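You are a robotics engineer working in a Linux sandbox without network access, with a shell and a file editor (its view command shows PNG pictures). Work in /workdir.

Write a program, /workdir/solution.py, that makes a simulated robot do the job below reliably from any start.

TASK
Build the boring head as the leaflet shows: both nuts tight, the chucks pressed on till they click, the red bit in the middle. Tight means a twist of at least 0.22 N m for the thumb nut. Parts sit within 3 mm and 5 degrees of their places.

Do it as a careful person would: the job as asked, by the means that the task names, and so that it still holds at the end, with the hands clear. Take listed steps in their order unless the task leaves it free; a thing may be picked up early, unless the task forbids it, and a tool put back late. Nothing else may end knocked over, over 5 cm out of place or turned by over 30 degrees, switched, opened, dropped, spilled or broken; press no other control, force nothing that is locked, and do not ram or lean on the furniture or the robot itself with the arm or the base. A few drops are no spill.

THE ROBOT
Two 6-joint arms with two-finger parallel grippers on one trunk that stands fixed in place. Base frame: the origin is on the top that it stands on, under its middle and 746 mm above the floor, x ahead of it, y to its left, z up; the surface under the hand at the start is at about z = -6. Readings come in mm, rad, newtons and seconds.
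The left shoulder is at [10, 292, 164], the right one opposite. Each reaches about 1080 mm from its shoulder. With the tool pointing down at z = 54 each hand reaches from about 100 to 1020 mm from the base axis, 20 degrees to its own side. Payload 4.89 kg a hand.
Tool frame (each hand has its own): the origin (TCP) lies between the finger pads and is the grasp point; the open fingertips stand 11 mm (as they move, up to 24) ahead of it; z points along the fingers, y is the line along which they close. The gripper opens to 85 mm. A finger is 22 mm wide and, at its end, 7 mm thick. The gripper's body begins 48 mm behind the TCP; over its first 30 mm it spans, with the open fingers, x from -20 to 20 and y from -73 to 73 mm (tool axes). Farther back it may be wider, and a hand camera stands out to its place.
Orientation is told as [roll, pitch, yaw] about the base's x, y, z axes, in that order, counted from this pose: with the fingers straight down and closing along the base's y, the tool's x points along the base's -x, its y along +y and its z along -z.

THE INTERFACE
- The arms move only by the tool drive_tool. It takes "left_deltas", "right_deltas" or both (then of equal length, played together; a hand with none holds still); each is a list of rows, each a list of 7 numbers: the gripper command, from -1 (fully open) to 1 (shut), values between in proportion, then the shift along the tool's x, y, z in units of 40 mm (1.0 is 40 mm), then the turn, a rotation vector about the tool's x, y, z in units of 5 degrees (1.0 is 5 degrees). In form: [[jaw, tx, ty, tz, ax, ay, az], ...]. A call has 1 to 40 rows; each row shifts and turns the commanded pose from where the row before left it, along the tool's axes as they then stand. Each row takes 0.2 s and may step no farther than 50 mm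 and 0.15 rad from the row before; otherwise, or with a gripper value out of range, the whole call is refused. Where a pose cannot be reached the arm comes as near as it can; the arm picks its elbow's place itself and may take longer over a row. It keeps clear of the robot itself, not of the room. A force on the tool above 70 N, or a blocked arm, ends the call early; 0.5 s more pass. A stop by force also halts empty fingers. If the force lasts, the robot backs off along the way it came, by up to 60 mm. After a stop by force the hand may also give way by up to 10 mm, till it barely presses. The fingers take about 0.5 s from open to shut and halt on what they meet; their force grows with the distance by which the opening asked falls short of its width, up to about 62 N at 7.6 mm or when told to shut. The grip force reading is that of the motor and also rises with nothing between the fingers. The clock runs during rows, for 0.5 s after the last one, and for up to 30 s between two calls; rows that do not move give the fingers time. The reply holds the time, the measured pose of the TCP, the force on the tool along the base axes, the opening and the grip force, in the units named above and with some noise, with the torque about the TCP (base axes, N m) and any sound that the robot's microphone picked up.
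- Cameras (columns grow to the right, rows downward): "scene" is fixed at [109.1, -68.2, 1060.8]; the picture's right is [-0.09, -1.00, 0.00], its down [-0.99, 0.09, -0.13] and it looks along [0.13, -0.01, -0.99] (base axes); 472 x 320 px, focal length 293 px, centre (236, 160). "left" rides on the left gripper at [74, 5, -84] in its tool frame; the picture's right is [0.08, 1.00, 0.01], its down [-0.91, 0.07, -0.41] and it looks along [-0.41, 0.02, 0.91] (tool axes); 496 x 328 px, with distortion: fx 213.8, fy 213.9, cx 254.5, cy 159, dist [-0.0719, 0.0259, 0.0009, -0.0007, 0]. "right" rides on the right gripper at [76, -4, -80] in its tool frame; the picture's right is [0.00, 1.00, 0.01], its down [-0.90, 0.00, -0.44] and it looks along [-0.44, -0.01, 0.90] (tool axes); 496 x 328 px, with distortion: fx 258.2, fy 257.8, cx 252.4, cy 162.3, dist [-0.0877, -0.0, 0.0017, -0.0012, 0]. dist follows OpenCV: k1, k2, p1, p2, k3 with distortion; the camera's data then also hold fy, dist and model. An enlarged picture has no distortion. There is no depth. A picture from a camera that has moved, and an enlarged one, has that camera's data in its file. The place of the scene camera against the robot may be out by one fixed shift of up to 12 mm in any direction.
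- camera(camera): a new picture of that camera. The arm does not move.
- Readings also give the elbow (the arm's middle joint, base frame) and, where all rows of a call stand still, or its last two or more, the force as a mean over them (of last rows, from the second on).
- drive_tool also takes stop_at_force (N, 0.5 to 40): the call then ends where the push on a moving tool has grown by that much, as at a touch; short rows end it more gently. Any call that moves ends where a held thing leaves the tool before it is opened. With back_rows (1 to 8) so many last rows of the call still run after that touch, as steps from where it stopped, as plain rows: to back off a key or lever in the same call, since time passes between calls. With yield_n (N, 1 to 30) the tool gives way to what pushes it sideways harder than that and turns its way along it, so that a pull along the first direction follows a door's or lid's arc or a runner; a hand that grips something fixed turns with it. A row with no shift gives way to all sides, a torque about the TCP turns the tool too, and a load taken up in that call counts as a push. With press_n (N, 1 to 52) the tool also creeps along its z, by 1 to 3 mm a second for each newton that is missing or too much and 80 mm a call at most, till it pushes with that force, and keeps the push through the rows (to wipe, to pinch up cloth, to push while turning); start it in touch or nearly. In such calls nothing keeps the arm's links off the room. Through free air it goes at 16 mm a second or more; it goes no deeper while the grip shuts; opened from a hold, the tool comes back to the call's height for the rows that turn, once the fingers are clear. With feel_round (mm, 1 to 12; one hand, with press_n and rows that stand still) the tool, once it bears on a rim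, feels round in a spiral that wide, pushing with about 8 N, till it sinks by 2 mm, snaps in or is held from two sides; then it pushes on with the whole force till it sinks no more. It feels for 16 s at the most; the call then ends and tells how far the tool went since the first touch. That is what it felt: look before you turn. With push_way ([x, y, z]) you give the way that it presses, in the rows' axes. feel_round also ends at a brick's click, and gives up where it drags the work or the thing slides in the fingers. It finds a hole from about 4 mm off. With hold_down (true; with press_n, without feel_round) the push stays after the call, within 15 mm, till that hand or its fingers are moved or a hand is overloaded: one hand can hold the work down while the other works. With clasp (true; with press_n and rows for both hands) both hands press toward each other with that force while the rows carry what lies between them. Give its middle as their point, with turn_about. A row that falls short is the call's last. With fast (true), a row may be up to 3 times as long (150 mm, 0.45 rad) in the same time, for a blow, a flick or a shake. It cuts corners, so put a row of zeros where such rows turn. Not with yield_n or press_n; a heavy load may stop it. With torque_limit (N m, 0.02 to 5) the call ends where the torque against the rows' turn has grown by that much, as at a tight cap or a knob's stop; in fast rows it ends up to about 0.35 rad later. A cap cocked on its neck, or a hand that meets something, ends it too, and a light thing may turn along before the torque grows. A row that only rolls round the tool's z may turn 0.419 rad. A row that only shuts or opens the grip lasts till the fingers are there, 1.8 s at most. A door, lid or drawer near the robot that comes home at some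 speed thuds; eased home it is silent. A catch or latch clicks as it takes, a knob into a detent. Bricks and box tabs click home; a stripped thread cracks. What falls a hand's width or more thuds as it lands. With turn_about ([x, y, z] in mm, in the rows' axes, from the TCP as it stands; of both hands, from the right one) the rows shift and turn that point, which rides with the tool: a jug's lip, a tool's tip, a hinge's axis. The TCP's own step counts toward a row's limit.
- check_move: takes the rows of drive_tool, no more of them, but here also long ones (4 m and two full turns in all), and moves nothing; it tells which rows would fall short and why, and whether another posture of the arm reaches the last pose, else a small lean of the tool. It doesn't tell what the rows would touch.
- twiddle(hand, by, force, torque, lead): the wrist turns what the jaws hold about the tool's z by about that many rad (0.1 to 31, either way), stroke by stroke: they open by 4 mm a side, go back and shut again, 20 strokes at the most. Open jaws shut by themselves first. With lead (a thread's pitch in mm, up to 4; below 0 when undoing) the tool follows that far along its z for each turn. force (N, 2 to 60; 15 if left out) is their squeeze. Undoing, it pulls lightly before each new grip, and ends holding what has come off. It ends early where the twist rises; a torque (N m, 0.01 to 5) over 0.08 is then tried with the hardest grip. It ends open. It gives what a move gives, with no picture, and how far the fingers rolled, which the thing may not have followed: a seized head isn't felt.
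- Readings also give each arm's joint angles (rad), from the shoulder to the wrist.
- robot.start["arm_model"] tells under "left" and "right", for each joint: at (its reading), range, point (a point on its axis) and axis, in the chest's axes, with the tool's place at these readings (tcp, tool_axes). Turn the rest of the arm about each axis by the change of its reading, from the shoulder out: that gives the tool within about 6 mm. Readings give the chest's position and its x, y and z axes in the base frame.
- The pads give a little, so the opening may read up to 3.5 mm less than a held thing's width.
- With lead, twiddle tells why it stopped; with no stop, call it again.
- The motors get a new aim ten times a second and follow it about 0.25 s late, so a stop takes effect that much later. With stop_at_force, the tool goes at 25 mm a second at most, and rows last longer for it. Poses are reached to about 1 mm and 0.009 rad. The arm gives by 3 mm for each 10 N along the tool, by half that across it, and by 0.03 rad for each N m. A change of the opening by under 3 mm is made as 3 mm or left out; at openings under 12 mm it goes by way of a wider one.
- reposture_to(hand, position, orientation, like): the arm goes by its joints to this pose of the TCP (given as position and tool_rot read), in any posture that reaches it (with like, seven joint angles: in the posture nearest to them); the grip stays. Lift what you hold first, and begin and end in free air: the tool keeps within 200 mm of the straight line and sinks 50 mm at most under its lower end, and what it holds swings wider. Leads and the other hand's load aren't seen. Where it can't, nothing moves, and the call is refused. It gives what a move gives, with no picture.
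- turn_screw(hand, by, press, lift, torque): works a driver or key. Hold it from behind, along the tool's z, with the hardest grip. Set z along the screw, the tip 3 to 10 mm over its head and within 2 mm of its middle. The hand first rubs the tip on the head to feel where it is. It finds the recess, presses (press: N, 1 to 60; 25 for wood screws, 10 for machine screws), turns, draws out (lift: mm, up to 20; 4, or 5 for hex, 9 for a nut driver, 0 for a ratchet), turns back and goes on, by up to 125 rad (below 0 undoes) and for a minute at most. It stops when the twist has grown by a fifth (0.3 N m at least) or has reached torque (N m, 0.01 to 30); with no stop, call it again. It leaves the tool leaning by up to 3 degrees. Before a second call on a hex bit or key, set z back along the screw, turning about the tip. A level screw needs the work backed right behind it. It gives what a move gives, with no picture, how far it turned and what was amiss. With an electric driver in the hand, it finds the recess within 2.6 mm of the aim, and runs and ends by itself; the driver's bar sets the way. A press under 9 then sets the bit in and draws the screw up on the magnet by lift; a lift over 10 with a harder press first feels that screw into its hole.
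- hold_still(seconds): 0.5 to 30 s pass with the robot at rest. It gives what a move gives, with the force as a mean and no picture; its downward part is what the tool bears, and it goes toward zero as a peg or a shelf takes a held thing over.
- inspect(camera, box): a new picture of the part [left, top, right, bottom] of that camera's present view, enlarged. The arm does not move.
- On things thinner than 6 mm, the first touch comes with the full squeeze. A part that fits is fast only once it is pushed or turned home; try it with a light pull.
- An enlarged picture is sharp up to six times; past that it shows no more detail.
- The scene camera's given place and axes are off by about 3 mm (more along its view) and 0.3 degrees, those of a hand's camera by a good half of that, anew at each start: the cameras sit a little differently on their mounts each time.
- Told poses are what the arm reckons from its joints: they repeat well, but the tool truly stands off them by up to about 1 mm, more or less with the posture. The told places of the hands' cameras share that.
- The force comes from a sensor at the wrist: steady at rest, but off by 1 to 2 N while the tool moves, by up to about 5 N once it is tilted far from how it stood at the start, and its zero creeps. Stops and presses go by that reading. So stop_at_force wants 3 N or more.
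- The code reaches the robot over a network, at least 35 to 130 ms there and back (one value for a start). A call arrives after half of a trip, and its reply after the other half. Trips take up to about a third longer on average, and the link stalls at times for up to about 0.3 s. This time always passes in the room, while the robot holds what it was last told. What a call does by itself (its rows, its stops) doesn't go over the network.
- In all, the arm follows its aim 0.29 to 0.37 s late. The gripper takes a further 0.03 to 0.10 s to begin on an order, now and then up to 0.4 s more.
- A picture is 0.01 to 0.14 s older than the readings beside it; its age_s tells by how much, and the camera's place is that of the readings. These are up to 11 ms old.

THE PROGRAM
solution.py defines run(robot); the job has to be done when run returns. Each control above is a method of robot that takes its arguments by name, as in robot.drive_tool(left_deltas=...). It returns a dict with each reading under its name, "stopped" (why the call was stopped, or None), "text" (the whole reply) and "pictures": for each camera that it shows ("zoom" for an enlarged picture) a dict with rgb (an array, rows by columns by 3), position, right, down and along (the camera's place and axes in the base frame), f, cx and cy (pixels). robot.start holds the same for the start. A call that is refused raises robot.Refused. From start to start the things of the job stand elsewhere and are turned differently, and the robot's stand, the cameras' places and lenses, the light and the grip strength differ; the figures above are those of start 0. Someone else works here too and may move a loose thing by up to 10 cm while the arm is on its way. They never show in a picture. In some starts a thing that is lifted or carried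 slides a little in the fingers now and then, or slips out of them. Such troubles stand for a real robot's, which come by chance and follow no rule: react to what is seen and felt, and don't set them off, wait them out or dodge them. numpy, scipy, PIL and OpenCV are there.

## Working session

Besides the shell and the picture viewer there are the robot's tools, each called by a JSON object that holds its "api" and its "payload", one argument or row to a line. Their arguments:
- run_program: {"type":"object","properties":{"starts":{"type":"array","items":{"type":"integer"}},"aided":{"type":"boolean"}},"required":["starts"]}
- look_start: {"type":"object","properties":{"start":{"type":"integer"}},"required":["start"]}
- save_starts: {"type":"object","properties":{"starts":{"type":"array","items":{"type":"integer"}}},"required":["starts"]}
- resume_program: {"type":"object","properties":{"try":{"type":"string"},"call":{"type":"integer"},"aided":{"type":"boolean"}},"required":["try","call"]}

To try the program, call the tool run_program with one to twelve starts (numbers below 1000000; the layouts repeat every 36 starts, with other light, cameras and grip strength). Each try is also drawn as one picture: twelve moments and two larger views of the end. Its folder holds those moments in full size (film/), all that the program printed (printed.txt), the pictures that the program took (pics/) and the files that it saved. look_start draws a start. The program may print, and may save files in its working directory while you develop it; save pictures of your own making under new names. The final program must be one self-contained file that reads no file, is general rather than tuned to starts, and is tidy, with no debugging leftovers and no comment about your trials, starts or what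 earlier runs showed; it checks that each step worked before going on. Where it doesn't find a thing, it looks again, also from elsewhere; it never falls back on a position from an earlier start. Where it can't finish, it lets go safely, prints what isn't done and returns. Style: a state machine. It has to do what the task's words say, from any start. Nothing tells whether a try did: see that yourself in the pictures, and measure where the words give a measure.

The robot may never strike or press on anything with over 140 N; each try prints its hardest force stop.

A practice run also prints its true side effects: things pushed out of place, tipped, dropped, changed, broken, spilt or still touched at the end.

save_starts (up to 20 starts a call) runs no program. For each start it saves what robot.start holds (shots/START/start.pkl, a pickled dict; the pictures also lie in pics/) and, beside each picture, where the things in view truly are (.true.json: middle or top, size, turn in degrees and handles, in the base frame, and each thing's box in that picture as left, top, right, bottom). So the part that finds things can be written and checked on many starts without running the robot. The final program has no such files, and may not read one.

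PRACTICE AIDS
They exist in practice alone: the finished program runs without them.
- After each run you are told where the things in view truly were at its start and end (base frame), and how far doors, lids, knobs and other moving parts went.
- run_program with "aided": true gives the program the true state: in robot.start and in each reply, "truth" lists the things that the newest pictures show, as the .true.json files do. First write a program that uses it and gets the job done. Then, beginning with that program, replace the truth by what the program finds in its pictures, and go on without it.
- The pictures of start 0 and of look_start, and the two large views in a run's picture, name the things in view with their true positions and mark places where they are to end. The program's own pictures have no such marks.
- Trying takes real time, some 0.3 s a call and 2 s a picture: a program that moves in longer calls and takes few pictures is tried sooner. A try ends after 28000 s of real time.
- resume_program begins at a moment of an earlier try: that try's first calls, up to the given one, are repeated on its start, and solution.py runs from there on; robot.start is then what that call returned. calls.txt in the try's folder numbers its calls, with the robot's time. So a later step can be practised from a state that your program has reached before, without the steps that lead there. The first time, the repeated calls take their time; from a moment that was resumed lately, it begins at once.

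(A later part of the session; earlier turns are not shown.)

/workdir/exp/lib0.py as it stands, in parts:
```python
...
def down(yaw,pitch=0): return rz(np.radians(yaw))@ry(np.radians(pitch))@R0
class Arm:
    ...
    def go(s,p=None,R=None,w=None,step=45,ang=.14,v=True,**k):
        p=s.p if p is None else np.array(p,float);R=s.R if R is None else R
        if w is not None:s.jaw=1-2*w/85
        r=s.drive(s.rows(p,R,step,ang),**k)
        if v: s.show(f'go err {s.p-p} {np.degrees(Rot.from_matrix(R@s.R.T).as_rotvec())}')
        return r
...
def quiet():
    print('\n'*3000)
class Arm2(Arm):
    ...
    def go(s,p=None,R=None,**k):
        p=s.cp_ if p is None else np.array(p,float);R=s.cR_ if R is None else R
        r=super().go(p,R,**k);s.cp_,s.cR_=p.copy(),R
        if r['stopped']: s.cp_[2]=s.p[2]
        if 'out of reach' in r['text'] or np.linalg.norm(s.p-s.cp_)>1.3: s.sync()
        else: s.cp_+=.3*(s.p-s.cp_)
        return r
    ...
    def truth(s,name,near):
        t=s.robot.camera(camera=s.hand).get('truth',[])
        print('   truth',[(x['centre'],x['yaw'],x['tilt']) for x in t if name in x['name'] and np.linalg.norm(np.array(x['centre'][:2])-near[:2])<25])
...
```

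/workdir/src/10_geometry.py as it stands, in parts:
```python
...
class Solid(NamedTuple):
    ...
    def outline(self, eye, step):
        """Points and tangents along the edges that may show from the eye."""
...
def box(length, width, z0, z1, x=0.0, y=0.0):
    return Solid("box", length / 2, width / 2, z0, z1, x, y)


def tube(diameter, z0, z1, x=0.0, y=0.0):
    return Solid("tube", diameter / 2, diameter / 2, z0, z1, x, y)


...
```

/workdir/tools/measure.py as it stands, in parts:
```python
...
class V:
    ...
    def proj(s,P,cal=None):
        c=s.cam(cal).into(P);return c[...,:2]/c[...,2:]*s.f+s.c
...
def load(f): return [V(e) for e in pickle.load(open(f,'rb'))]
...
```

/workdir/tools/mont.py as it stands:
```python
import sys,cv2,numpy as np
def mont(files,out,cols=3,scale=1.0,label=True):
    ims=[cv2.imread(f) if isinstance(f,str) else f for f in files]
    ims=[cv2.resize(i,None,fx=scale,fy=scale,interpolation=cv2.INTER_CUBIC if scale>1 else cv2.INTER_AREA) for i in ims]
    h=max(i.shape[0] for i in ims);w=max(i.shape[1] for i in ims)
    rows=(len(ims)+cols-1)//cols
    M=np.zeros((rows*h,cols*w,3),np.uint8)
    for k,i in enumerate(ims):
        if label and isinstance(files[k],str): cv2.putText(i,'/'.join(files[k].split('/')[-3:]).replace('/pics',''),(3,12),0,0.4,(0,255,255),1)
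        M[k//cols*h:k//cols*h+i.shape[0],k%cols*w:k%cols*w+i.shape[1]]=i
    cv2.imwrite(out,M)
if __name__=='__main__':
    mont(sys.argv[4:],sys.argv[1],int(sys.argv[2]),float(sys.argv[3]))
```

```bash
cd /workdir; cat > exp/e7.py <<'E'
def run(robot):
    L=Arm2(robot,'left');R=Arm2(robot,'right')
    log=[];truth=[]
    def keep(A,name,r):
        z=list(r['pictures'].values())[0];z=dict(z);z['rgb']=cv2.imencode('.png',z['rgb'])[1]
        log.append(dict(name=name,hand=A.hand,pic=z,p=A.p,R=A.R,q=A.q,open=A.open,cp=A.cp,cR=A.cR))
        for t in r.get('truth',[]):
            if not any(np.linalg.norm(np.subtract(t['centre'],u['centre']))<3 for u in truth):truth.append(t)
    for A,m in((L,1),(R,-1)):
        A.go([*A.p[:2],400],v=False);A.go([380,m*520,400],down(0),v=False)
    for A,m in((L,1),(R,-1)):
        keep(A,'fingers85',robot.inspect(camera=A.hand,box=[60,100,436,328]))
        for y in(350,115):
            D=down(90*m,14);A.go(np.array([300,m*y,450])-D@A.cp,D)
            keep(A,'full',robot.camera(camera=A.hand))
            for b in([40,0,260,130],[236,0,456,130],[40,110,260,240],[236,110,456,240]):
                keep(A,'survey',robot.inspect(camera=A.hand,box=b))
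        A.go([330,m*60,330],down(0,-22));keep(A,'leaflet',robot.inspect(camera=A.hand,box=[0,0,496,328]))
        A.go([380,m*520,400],down(0),v=False)
    keep(A,'scene',robot.camera(camera='scene'))
    pickle.dump((log,truth),open('log.pkl','wb'))
    quiet()
E
cat exp/lib0.py exp/e7.py > solution.py
cat > tools/m4.py <<'E'
exec(open('tools/measure.py').read())
ims=[]
sol=[tube(110,-6,8,0,0),tube(76,0,110,0,0),box(130,46,110,150,-10,0),box(30,30,150,1000,-5,0),box(180,180,-6,4,60,420),box(180,180,-6,4,60,-420)]
import json
for f in ['shots/%d/pics/000_scene'%s for s in(3,8,13,17)]+['runs/004_start0/pics/025_left','runs/004_start0/pics/027_left']:
    p=json.load(open(f+'.json'));p['rgb']=cv2.imread(f+'.png');v=V(dict(pic=p,p=[0,0,0],R=np.eye(3)))
    im=cv2.resize(p['rgb'],None,fx=3,fy=3,interpolation=cv2.INTER_CUBIC)
    for s in sol:
        P,T=s.outline(v.cam0.p,8)
        for a in v.proj(P):
            if abs(a).max()<2000:cv2.circle(im,tuple((a*3+1).astype(int)),1,(0,255,0),-1)
    c=np.clip((v.proj(np.array([0,0,150.]))*3).astype(int),[310,230],[1100,730])
    ims.append(im[c[1]-230:c[1]+230,c[0]-310:c[0]+310].copy())
mont(ims,'out/a.png',3,1)
E
python3 tools/m4.py
```

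```text
(no output)
```

View /workdir/out/a.png

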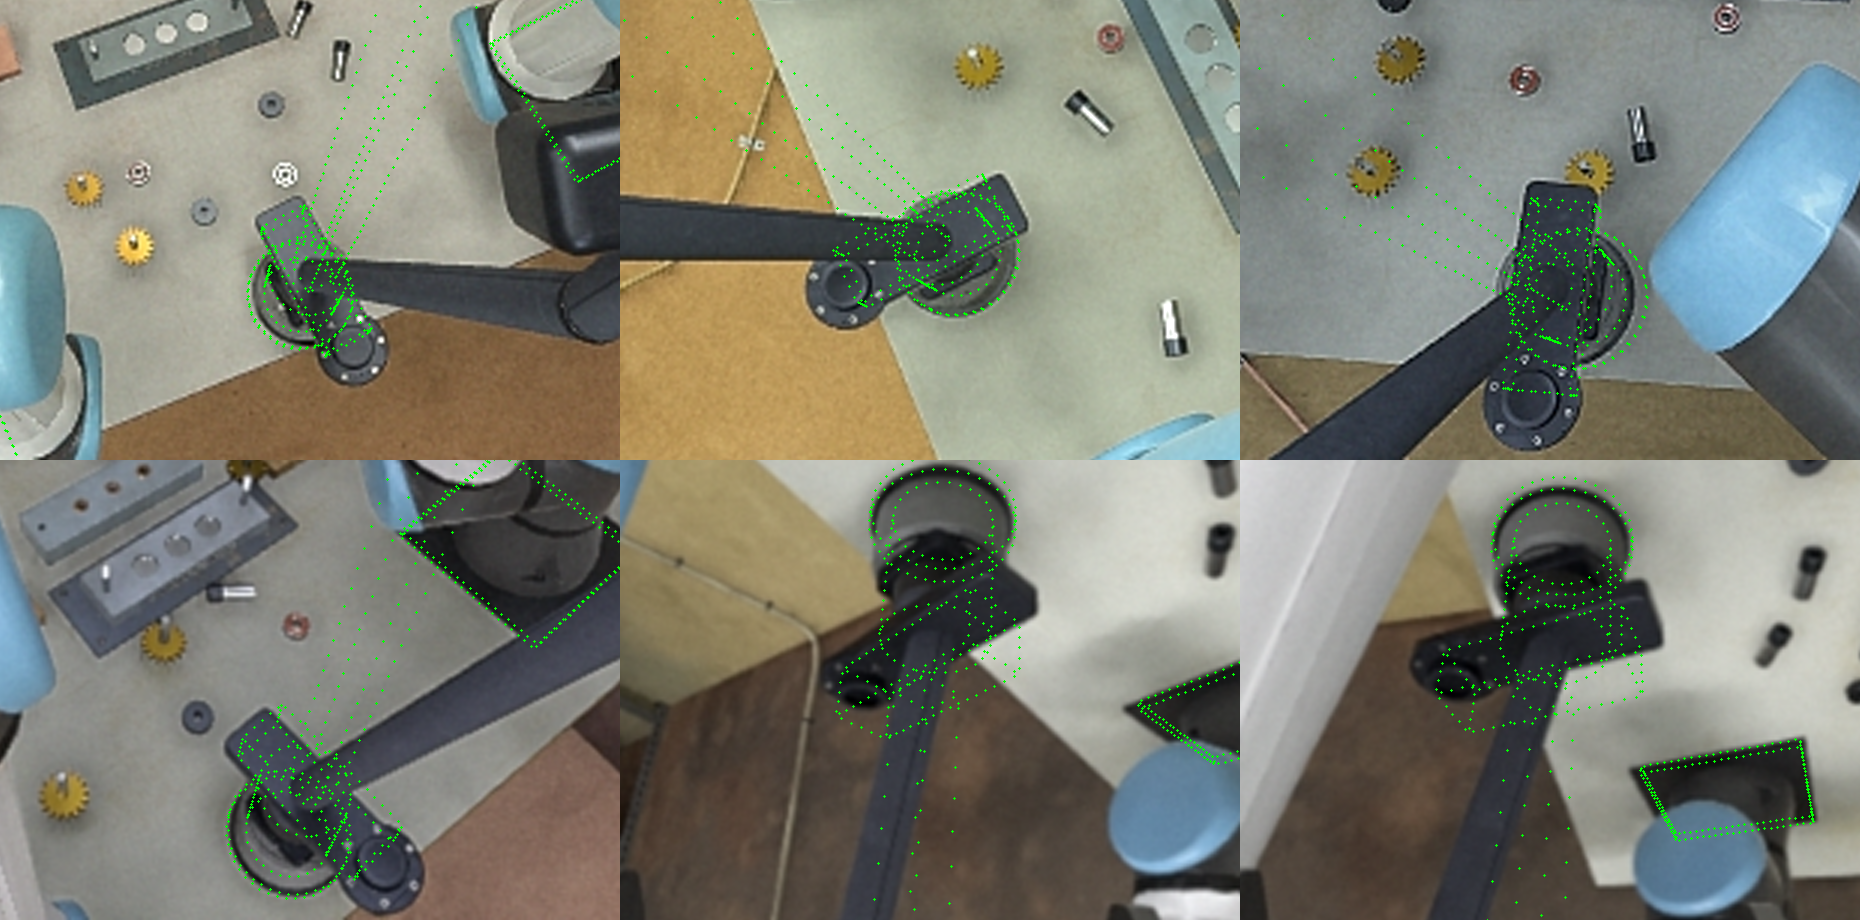

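{"api": "run_program", "payload": {
  "starts": [73,4,7,8,9,14,15,17,18,19],
  "aided": true
}}

```text
start 73: the program ran to its end; ended at 32 s after 37 calls; force stops 0; side effects: none; picture: runs/011_start73/film.png
truly, at the start (base frame, mm): ball bearing middle [415.0, -121.0, 4.0], turned -107.0 degrees; geared spindle middle [153.0, 254.0, 31.0], turned 16.0 degrees; ball bearing middle [106.0, 295.0, 4.0], turned 0.0 degrees; geared spindle middle [330.0, 277.0, 27.0], turned -176.0 degrees; ball bearing middle [259.0, 457.0, 4.0], turned 41.0 degrees; geared spindle middle [187.0, -34.0, 31.0], turned -25.0 degrees; black dowel bit middle [369.0, -263.0, 39.0], turned -79.0 degrees; red dowel bit middle [386.0, -348.0, 39.0], turned -79.0 degrees; black dowel bit middle [378.0, -305.0, 39.0], turned -79.0 degrees; gear cover middle [394.0, 44.0, 14.0], turned 82.0 degrees; thick washer middle [353.0, -167.0, 28.0], turned -72.0 degrees; thick washer middle [359.0, -210.0, 29.0], turned -79.0 degrees; quick chuck middle [274.0, -233.0, 8.0], turned 82.0 degrees; quick chuck middle [175.0, -275.0, 8.0], turned -150.0 degrees; quick chuck middle [510.0, -218.0, 8.0], turned -142.0 degrees; thumb nut middle [140.0, 189.0, 6.0], turned -156.0 degrees
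truly, at the end (base frame, mm): ball bearing middle [415.0, -121.0, 4.0], turned -107.0 degrees; geared spindle middle [153.0, 254.0, 31.0], turned 16.0 degrees; ball bearing middle [106.0, 295.0, 4.0], turned 0.0 degrees; geared spindle middle [330.0, 277.0, 27.0], turned -176.0 degrees; ball bearing middle [259.0, 457.0, 4.0], turned 41.0 degrees; geared spindle middle [187.0, -34.0, 31.0], turned -25.0 degrees; black dowel bit middle [369.0, -263.0, 39.0], turned -79.0 degrees; red dowel bit middle [386.0, -348.0, 39.0], turned -79.0 degrees; black dowel bit middle [378.0, -305.0, 39.0], turned -79.0 degrees; gear cover middle [394.0, 44.0, 14.0], turned 82.0 degrees; thick washer middle [353.0, -167.0, 28.0], turned -72.0 degrees; thick washer middle [359.0, -210.0, 29.0], turned -79.0 degrees; quick chuck middle [274.0, -233.0, 8.0], turned 82.0 degrees; quick chuck middle [175.0, -275.0, 8.0], turned -150.0 degrees; quick chuck middle [510.0, -218.0, 8.0], turned -142.0 degrees; thumb nut middle [140.0, 189.0, 6.0], turned -156.0 degrees

start 4: the program ran to its end; ended at 31 s after 37 calls; force stops 0; side effects: none; picture: runs/011_start4/film.png
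truly, at the start (base frame, mm): ball bearing middle [401.0, -195.0, -2.0], turned -74.0 degrees; geared spindle middle [121.0, 125.0, 25.0], turned -98.0 degrees; ball bearing middle [158.0, 218.0, -2.0], turned -35.0 degrees; geared spindle middle [41.0, 195.0, 25.0], turned 24.0 degrees; ball bearing middle [415.0, 212.0, -2.0], turned -156.0 degrees; geared spindle middle [363.0, 125.0, 25.0], turned 39.0 degrees; black dowel bit middle [301.0, -428.0, 33.0], turned -87.0 degrees; red dowel bit middle [296.0, -344.0, 33.0], turned -87.0 degrees; black dowel bit middle [298.0, -386.0, 33.0], turned -87.0 degrees; gear cover middle [380.0, -25.0, 7.0], turned 96.0 degrees; thick washer middle [290.0, -243.0, 22.0], turned -87.0 degrees; thick washer middle [293.0, -309.0, 15.0], turned -81.0 degrees; quick chuck middle [115.0, -177.0, 2.0], turned 18.0 degrees; quick chuck middle [138.0, -51.0, 2.0], turned -11.0 degrees; quick chuck middle [382.0, -345.0, 2.0], turned -176.0 degrees; thumb nut middle [387.0, -283.0, 0.0], turned -170.0 degrees
truly, at the end (base frame, mm): ball bearing middle [401.0, -195.0, -2.0], turned -74.0 degrees; geared spindle middle [121.0, 125.0, 25.0], turned -98.0 degrees; ball bearing middle [158.0, 218.0, -2.0], turned -35.0 degrees; geared spindle middle [41.0, 195.0, 25.0], turned 24.0 degrees; ball bearing middle [415.0, 212.0, -2.0], turned -156.0 degrees; geared spindle middle [363.0, 125.0, 25.0], turned 39.0 degrees; black dowel bit middle [301.0, -428.0, 33.0], turned -87.0 degrees; red dowel bit middle [296.0, -344.0, 33.0], turned -87.0 degrees; black dowel bit middle [298.0, -386.0, 33.0], turned -87.0 degrees; gear cover middle [380.0, -25.0, 7.0], turned 96.0 degrees; thick washer middle [290.0, -243.0, 22.0], turned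 -87.0 degrees; thick washer middle [293.0, -309.0, 15.0], turned -81.0 degrees; quick chuck middle [115.0, -177.0, 2.0], turned 18.0 degrees; quick chuck middle [138.0, -51.0, 2.0], turned -11.0 degrees; quick chuck middle [382.0, -345.0, 2.0], turned -176.0 degrees; thumb nut middle [387.0, -283.0, 0.0], turned -170.0 degrees

start 7: the program ran to its end; ended at 34 s after 37 calls; force stops 0; side effects: none; picture: runs/011_start7/film.png
truly, at the start (base frame, mm): ball bearing middle [337.0, 229.0, 2.0], turned 47.0 degrees; geared spindle middle [389.0, 185.0, 28.0], turned 3.0 degrees; ball bearing middle [106.0, -232.0, 2.0], turned -100.0 degrees; geared spindle middle [175.0, 158.0, 28.0], turned 133.0 degrees; ball bearing middle [92.0, 100.0, 2.0], turned 156.0 degrees; geared spindle middle [237.0, 449.0, 28.0], turned 99.0 degrees; black dowel bit middle [369.0, -291.0, 36.0], turned -81.0 degrees; red dowel bit middle [382.0, -374.0, 36.0], turned -81.0 degrees; black dowel bit middle [376.0, -332.0, 36.0], turned -81.0 degrees; gear cover middle [418.0, -111.0, 11.0], turned -77.0 degrees; thick washer middle [353.0, -193.0, 26.0], turned -81.0 degrees; thick washer middle [360.0, -239.0, 26.0], turned -81.0 degrees; quick chuck middle [127.0, -123.0, 6.0], turned 107.0 degrees; quick chuck middle [474.0, -255.0, 6.0], turned 49.0 degrees; quick chuck middle [292.0, -172.0, 6.0], turned -179.0 degrees; thumb nut middle [365.0, 60.0, 4.0], turned -146.0 degrees
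truly, at the end (base frame, mm): ball bearing middle [337.0, 229.0, 2.0], turned 47.0 degrees; geared spindle middle [389.0, 185.0, 28.0], turned 3.0 degrees; ball bearing middle [106.0, -232.0, 2.0], turned -100.0 degrees; geared spindle middle [175.0, 158.0, 28.0], turned 133.0 degrees; ball bearing middle [92.0, 100.0, 2.0], turned 156.0 degrees; geared spindle middle [237.0, 449.0, 28.0], turned 99.0 degrees; black dowel bit middle [369.0, -291.0, 36.0], turned -81.0 degrees; red dowel bit middle [382.0, -374.0, 36.0], turned -81.0 degrees; black dowel bit middle [376.0, -332.0, 36.0], turned -81.0 degrees; gear cover middle [418.0, -111.0, 11.0], turned -77.0 degrees; thick washer middle [353.0, -193.0, 26.0], turned -81.0 degrees; thick washer middle [360.0, -239.0, 26.0], turned -81.0 degrees; quick chuck middle [127.0, -123.0, 6.0], turned 107.0 degrees; quick chuck middle [474.0, -255.0, 6.0], turned 49.0 degrees; quick chuck middle [292.0, -172.0, 6.0], turned -179.0 degrees; thumb nut middle [365.0, 60.0, 4.0], turned -146.0 degrees

start 8: the program ran to its end; ended at 31 s after 37 calls; force stops 0; side effects: none; picture: runs/011_start8/film.png
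truly, at the start (base frame, mm): ball bearing middle [400.0, -34.0, -2.0], turned 120.0 degrees; geared spindle middle [206.0, 300.0, 24.0], turned 4.0 degrees; ball bearing middle [220.0, 115.0, -2.0], turned -142.0 degrees; geared spindle middle [97.0, 146.0, 24.0], turned 17.0 degrees; ball bearing middle [201.0, 191.0, -2.0], turned 108.0 degrees; geared spindle middle [341.0, 51.0, 24.0], turned 67.0 degrees; black dowel bit middle [325.0, -254.0, 32.0], turned -93.0 degrees; black dowel bit middle [321.0, -336.0, 32.0], turned -93.0 degrees; gear cover middle [452.0, 178.0, 7.0], turned 83.0 degrees; thick washer middle [330.0, -161.0, 21.0], turned -92.0 degrees; thick washer middle [328.0, -202.0, 22.0], turned -93.0 degrees; quick chuck middle [144.0, -150.0, 2.0], turned 72.0 degrees; quick chuck middle [419.0, -260.0, 2.0], turned -47.0 degrees; quick chuck middle [168.0, 58.0, 2.0], turned -71.0 degrees; thumb nut middle [490.0, -59.0, 0.0], turned -33.0 degrees; thumb nut middle [193.0, 375.0, 0.0], turned -32.0 degrees
truly, at the end (base frame, mm): ball bearing middle [400.0, -34.0, -2.0], turned 120.0 degrees; geared spindle middle [206.0, 300.0, 24.0], turned 4.0 degrees; ball bearing middle [220.0, 115.0, -2.0], turned -142.0 degrees; geared spindle middle [97.0, 146.0, 24.0], turned 17.0 degrees; ball bearing middle [201.0, 191.0, -2.0], turned 108.0 degrees; geared spindle middle [341.0, 51.0, 24.0], turned 67.0 degrees; black dowel bit middle [325.0, -254.0, 32.0], turned -93.0 degrees; red dowel bit middle [323.0, -295.0, 32.0], turned -93.0 degrees; black dowel bit middle [321.0, -336.0, 32.0], turned -93.0 degrees; gear cover middle [452.0, 178.0, 7.0], turned 83.0 degrees; thick washer middle [330.0, -161.0, 21.0], turned -92.0 degrees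; thick washer middle [328.0, -202.0, 22.0], turned -93.0 degrees; quick chuck middle [144.0, -150.0, 2.0], turned 72.0 degrees; quick chuck middle [419.0, -260.0, 2.0], turned -47.0 degrees; quick chuck middle [168.0, 58.0, 2.0], turned -71.0 degrees; thumb nut middle [490.0, -59.0, 0.0], turned -33.0 degrees

start 9: the program ran to its end; ended at 34 s after 37 calls; force stops 0; side effects: none; picture: runs/011_start9/film.png
truly, at the start (base frame, mm): ball bearing middle [280.0, -199.0, 0.0], turned -83.0 degrees; geared spindle middle [135.0, 166.0, 24.0], turned 131.0 degrees; ball bearing middle [264.0, 450.0, 0.0], turned 121.0 degrees; geared spindle middle [194.0, 229.0, 24.0], turned -173.0 degrees; ball bearing middle [261.0, -293.0, 0.0], turned -77.0 degrees; geared spindle middle [97.0, 291.0, 24.0], turned -53.0 degrees; red dowel bit middle [392.0, -264.0, 31.0], turned -82.0 degrees; black dowel bit middle [397.0, -301.0, 31.0], turned -82.0 degrees; gear cover middle [395.0, 256.0, 8.0], turned -94.0 degrees; thick washer middle [379.0, -177.0, 21.0], turned -82.0 degrees; thick washer middle [385.0, -219.0, 21.0], turned -82.0 degrees; quick chuck middle [494.0, -188.0, 4.0], turned 91.0 degrees; quick chuck middle [433.0, 118.0, 4.0], turned 81.0 degrees; quick chuck middle [268.0, -379.0, 4.0], turned -127.0 degrees; thumb nut middle [84.0, -39.0, 2.0], turned -31.0 degrees; thumb nut middle [127.0, -85.0, 2.0], turned -27.0 degrees
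truly, at the end (base frame, mm): ball bearing middle [280.0, -199.0, 0.0], turned -83.0 degrees; geared spindle middle [135.0, 166.0, 24.0], turned 131.0 degrees; ball bearing middle [264.0, 450.0, 0.0], turned 121.0 degrees; geared spindle middle [194.0, 229.0, 24.0], turned -173.0 degrees; ball bearing middle [261.0, -293.0, 0.0], turned -77.0 degrees; geared spindle middle [97.0, 291.0, 24.0], turned -53.0 degrees; black dowel bit middle [402.0, -338.0, 31.0], turned -82.0 degrees; red dowel bit middle [392.0, -264.0, 31.0], turned -82.0 degrees; black dowel bit middle [397.0, -301.0, 31.0], turned -82.0 degrees; gear cover middle [395.0, 256.0, 8.0], turned -94.0 degrees; thick washer middle [379.0, -177.0, 21.0], turned -82.0 degrees; thick washer middle [385.0, -219.0, 21.0], turned -82.0 degrees; quick chuck middle [494.0, -188.0, 4.0], turned 91.0 degrees; quick chuck middle [433.0, 118.0, 4.0], turned 81.0 degrees; quick chuck middle [268.0, -379.0, 4.0], turned -127.0 degrees; thumb nut middle [84.0, -39.0, 2.0], turned -31.0 degrees

start 14: the program ran to its end; ended at 30 s after 37 calls; force stops 0; side effects: none; picture: runs/011_start14/film.png
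truly, at the start (base frame, mm): ball bearing middle [6.0, 266.0, 0.0], turned 11.0 degrees; geared spindle middle [355.0, 340.0, 10.0], turned -142.0 degrees; ball bearing middle [424.0, -88.0, 0.0], turned 105.0 degrees; geared spindle middle [185.0, 127.0, 26.0], turned 168.0 degrees; ball bearing middle [387.0, 241.0, 0.0], turned 137.0 degrees; geared spindle middle [4.0, 107.0, 26.0], turned -85.0 degrees; black dowel bit middle [402.0, -320.0, 33.0], turned -77.0 degrees; red dowel bit middle [384.0, -242.0, 33.0], turned -77.0 degrees; black dowel bit middle [393.0, -281.0, 33.0], turned -77.0 degrees; gear cover middle [374.0, 78.0, 9.0], turned -102.0 degrees; thick washer middle [371.0, -149.0, 23.0], turned -71.0 degrees; thick washer middle [373.0, -194.0, 23.0], turned -77.0 degrees; quick chuck middle [226.0, -122.0, 4.0], turned -174.0 degrees; quick chuck middle [98.0, -58.0, 4.0], turned -24.0 degrees; quick chuck middle [344.0, -255.0, 4.0], turned 97.0 degrees; thumb nut middle [479.0, -49.0, 2.0], turned -134.0 degrees
truly, at the end (base frame, mm): ball bearing middle [6.0, 266.0, 0.0], turned 11.0 degrees; geared spindle middle [355.0, 340.0, 10.0], turned -142.0 degrees; ball bearing middle [424.0, -88.0, 0.0], turned 105.0 degrees; geared spindle middle [185.0, 127.0, 26.0], turned 168.0 degrees; ball bearing middle [387.0, 241.0, 0.0], turned 137.0 degrees; geared spindle middle [4.0, 107.0, 26.0], turned -85.0 degrees; black dowel bit middle [402.0, -320.0, 33.0], turned -77.0 degrees; red dowel bit middle [384.0, -242.0, 33.0], turned -77.0 degrees; black dowel bit middle [393.0, -281.0, 33.0], turned -77.0 degrees; gear cover middle [374.0, 78.0, 9.0], turned -102.0 degrees; thick washer middle [371.0, -149.0, 23.0], turned -71.0 degrees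; thick washer middle [373.0, -194.0, 23.0], turned -77.0 degrees; quick chuck middle [226.0, -122.0, 4.0], turned -174.0 degrees; quick chuck middle [98.0, -58.0, 4.0], turned -24.0 degrees; quick chuck middle [344.0, -255.0, 4.0], turned 97.0 degrees; thumb nut middle [479.0, -49.0, 2.0], turned -134.0 degrees

start 15: the program ran to its end; ended at 32 s after 37 calls; force stops 0; side effects: none; picture: runs/011_start15/film.png
truly, at the start (base frame, mm): ball bearing middle [218.0, 2.0, 5.0], turned -173.0 degrees; geared spindle middle [392.0, 26.0, 30.0], turned -3.0 degrees; ball bearing middle [120.0, -118.0, 5.0], turned -126.0 degrees; geared spindle middle [135.0, 38.0, 30.0], turned -116.0 degrees; ball bearing middle [195.0, 93.0, 5.0], turned 94.0 degrees; geared spindle middle [202.0, 252.0, 30.0], turned 155.0 degrees; black dowel bit middle [339.0, -347.0, 37.0], turned -90.0 degrees; red dowel bit middle [339.0, -425.0, 37.0], turned -90.0 degrees; black dowel bit middle [339.0, -386.0, 37.0], turned -90.0 degrees; gear cover middle [444.0, -166.0, 13.0], turned 102.0 degrees; thick washer middle [334.0, -253.0, 27.0], turned -87.0 degrees; thick washer middle [340.0, -310.0, 24.0], turned -85.0 degrees; quick chuck middle [479.0, 245.0, 9.0], turned -18.0 degrees; quick chuck middle [182.0, -424.0, 9.0], turned 115.0 degrees; thumb nut middle [182.0, -268.0, 7.0], turned 69.0 degrees; thumb nut middle [361.0, -161.0, 7.0], turned 106.0 degrees
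truly, at the end (base frame, mm): ball bearing middle [218.0, 2.0, 5.0], turned -173.0 degrees; geared spindle middle [392.0, 26.0, 30.0], turned -3.0 degrees; ball bearing middle [120.0, -118.0, 5.0], turned -126.0 degrees; geared spindle middle [135.0, 38.0, 30.0], turned -116.0 degrees; ball bearing middle [195.0, 93.0, 5.0], turned 94.0 degrees; geared spindle middle [202.0, 252.0, 30.0], turned 155.0 degrees; black dowel bit middle [339.0, -347.0, 37.0], turned -90.0 degrees; red dowel bit middle [339.0, -425.0, 37.0], turned -90.0 degrees; black dowel bit middle [339.0, -386.0, 37.0], turned -90.0 degrees; gear cover middle [444.0, -166.0, 13.0], turned 102.0 degrees; thick washer middle [334.0, -253.0, 27.0], turned -87.0 degrees; thick washer middle [340.0, -310.0, 24.0], turned -85.0 degrees; quick chuck middle [479.0, 245.0, 9.0], turned -18.0 degrees; quick chuck middle [182.0, -424.0, 9.0], turned 115.0 degrees; thumb nut middle [182.0, -268.0, 7.0], turned 69.0 degrees; thumb nut middle [361.0, -161.0, 7.0], turned 106.0 degrees

start 17: the program ran to its end; ended at 29 s after 37 calls; force stops 0; side effects: none; picture: runs/011_start17/film.png
truly, at the start (base frame, mm): ball bearing middle [428.0, 297.0, -1.0], turned -108.0 degrees; geared spindle middle [152.0, 139.0, 26.0], turned -119.0 degrees; geared spindle middle [210.0, -32.0, 26.0], turned -171.0 degrees; ball bearing middle [141.0, -153.0, -1.0], turned -106.0 degrees; geared spindle middle [311.0, -243.0, 34.0], turned 174.0 degrees; black dowel bit middle [313.0, -396.0, 33.0], turned -94.0 degrees; red dowel bit middle [308.0, -479.0, 33.0], turned -94.0 degrees; black dowel bit middle [310.0, -438.0, 33.0], turned -94.0 degrees; gear cover middle [383.0, -109.0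, 8.0], turned -95.0 degrees; thick washer middle [319.0, -297.0, 23.0], turned -94.0 degrees; thick washer middle [321.0, -343.0, 23.0], turned -99.0 degrees; quick chuck middle [463.0, -159.0, 3.0], turned -46.0 degrees; quick chuck middle [212.0, -127.0, 3.0], turned -125.0 degrees; quick chuck middle [371.0, -366.0, 3.0], turned -72.0 degrees; thumb nut middle [420.0, -282.0, 1.0], turned 11.0 degrees; thumb nut middle [131.0, -7.0, 1.0], turned 105.0 degrees
truly, at the end (base frame, mm): ball bearing middle [428.0, 297.0, -1.0], turned -108.0 degrees; geared spindle middle [152.0, 139.0, 26.0], turned -119.0 degrees; ball bearing middle [94.0, 241.0, -1.0], turned 170.0 degrees; geared spindle middle [210.0, -32.0, 26.0], turned -171.0 degrees; ball bearing middle [141.0, -153.0, -1.0], turned -106.0 degrees; geared spindle middle [311.0, -243.0, 34.0], turned 174.0 degrees; black dowel bit middle [313.0, -396.0, 33.0], turned -94.0 degrees; red dowel bit middle [308.0, -479.0, 33.0], turned -94.0 degrees; black dowel bit middle [310.0, -438.0, 33.0], turned -94.0 degrees; gear cover middle [383.0, -109.0, 8.0], turned -95.0 degrees; thick washer middle [319.0, -297.0, 23.0], turned -94.0 degrees; thick washer middle [321.0, -343.0, 23.0], turned -99.0 degrees; quick chuck middle [463.0, -159.0, 3.0], turned -46.0 degrees; quick chuck middle [212.0, -127.0, 3.0], turned -125.0 degrees; quick chuck middle [371.0, -366.0, 3.0], turned -72.0 degrees; thumb nut middle [420.0, -282.0, 1.0], turned 11.0 degrees

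start 18: the program ran to its end; ended at 34 s after 37 calls; force stops 0; side effects: none; picture: runs/011_start18/film.png
truly, at the start (base frame, mm): ball bearing middle [462.0, 96.0, 0.0], turned -21.0 degrees; geared spindle middle [462.0, 96.0, 27.0], turned 114.0 degrees; ball bearing middle [220.0, 78.0, 0.0], turned 101.0 degrees; geared spindle middle [462.0, 7.0, 26.0], turned 40.0 degrees; ball bearing middle [471.0, 203.0, 0.0], turned 66.0 degrees; geared spindle middle [239.0, 182.0, 26.0], turned 154.0 degrees; black dowel bit middle [251.0, -278.0, 34.0], turned -104.0 degrees; red dowel bit middle [231.0, -358.0, 34.0], turned -104.0 degrees; black dowel bit middle [241.0, -318.0, 34.0], turned -104.0 degrees; gear cover middle [369.0, -53.0, 9.0], turned -108.0 degrees; quick chuck middle [444.0, -131.0, 4.0], turned -176.0 degrees; quick chuck middle [459.0, -71.0, 4.0], turned 93.0 degrees; quick chuck middle [76.0, -146.0, 4.0], turned -120.0 degrees; thumb nut middle [185.0, 335.0, 2.0], turned -151.0 degrees; thumb nut middle [416.0, -208.0, 2.0], turned 107.0 degrees; head leaflet middle [613.0, -5.0, 118.0], turned -104.0 degrees
truly, at the end (base frame, mm): ball bearing middle [462.0, 96.0, 0.0], turned -21.0 degrees; geared spindle middle [462.0, 96.0, 27.0], turned 114.0 degrees; ball bearing middle [220.0, 78.0, 0.0], turned 101.0 degrees; geared spindle middle [462.0, 7.0, 26.0], turned 40.0 degrees; ball bearing middle [471.0, 203.0, 0.0], turned 66.0 degrees; geared spindle middle [239.0, 182.0, 26.0], turned 154.0 degrees; black dowel bit middle [251.0, -278.0, 34.0], turned -104.0 degrees; red dowel bit middle [231.0, -358.0, 34.0], turned -104.0 degrees; black dowel bit middle [241.0, -318.0, 34.0], turned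 -104.0 degrees; gear cover middle [369.0, -53.0, 9.0], turned -108.0 degrees; thick washer middle [275.0, -184.0, 23.0], turned -104.0 degrees; thick washer middle [264.0, -228.0, 23.0], turned -104.0 degrees; quick chuck middle [444.0, -131.0, 4.0], turned -176.0 degrees; quick chuck middle [459.0, -71.0, 4.0], turned 93.0 degrees; quick chuck middle [76.0, -146.0, 4.0], turned -120.0 degrees; thumb nut middle [185.0, 335.0, 2.0], turned -151.0 degrees

start 19: the program ran to its end; ended at 30 s after 37 calls; force stops 0; side effects: none; picture: runs/011_start19/film.png
truly, at the start (base frame, mm): ball bearing middle [341.0, 299.0, -2.0], turned -142.0 degrees; geared spindle middle [132.0, -72.0, 23.0], turned 3.0 degrees; geared spindle middle [343.0, -158.0, 23.0], turned -110.0 degrees; ball bearing middle [456.0, 149.0, -2.0], turned 121.0 degrees; geared spindle middle [128.0, -261.0, 23.0], turned 99.0 degrees; black dowel bit middle [302.0, -444.0, 30.0], turned -94.0 degrees; red dowel bit middle [299.0, -483.0, 30.0], turned -94.0 degrees; black dowel bit middle [296.0, -522.0, 30.0], turned -94.0 degrees; gear cover middle [439.0, -92.0, 7.0], turned 92.0 degrees; thick washer middle [302.0, -352.0, 21.0], turned -101.0 degrees; thick washer middle [305.0, -396.0, 21.0], turned -94.0 degrees; quick chuck middle [191.0, -129.0, 2.0], turned 97.0 degrees; quick chuck middle [71.0, -84.0, 2.0], turned 160.0 degrees; thumb nut middle [215.0, -357.0, 0.0], turned 135.0 degrees; head leaflet middle [616.0, -87.0, 124.0], turned -91.0 degrees
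truly, at the end (base frame, mm): ball bearing middle [341.0, 299.0, -2.0], turned -142.0 degrees; geared spindle middle [132.0, -72.0, 23.0], turned 3.0 degrees; ball bearing middle [155.0, -336.0, -2.0], turned 96.0 degrees; geared spindle middle [343.0, -158.0, 23.0], turned -110.0 degrees; ball bearing middle [456.0, 149.0, -2.0], turned 121.0 degrees; geared spindle middle [128.0, -261.0, 23.0], turned 99.0 degrees; black dowel bit middle [302.0, -444.0, 30.0], turned -94.0 degrees; red dowel bit middle [299.0, -483.0, 30.0], turned -94.0 degrees; black dowel bit middle [296.0, -522.0, 30.0], turned -94.0 degrees; gear cover middle [439.0, -92.0, 7.0], turned 92.0 degrees; thick washer middle [302.0, -352.0, 21.0], turned -101.0 degrees; thick washer middle [305.0, -396.0, 21.0], turned -94.0 degrees; quick chuck middle [191.0, -129.0, 2.0], turned 97.0 degrees; quick chuck middle [71.0, -84.0, 2.0], turned 160.0 degrees; thumb nut middle [215.0, -357.0, 0.0], turned 135.0 degrees; thumb nut middle [106.0, 15.0, 0.0], turned -100.0 degrees
```

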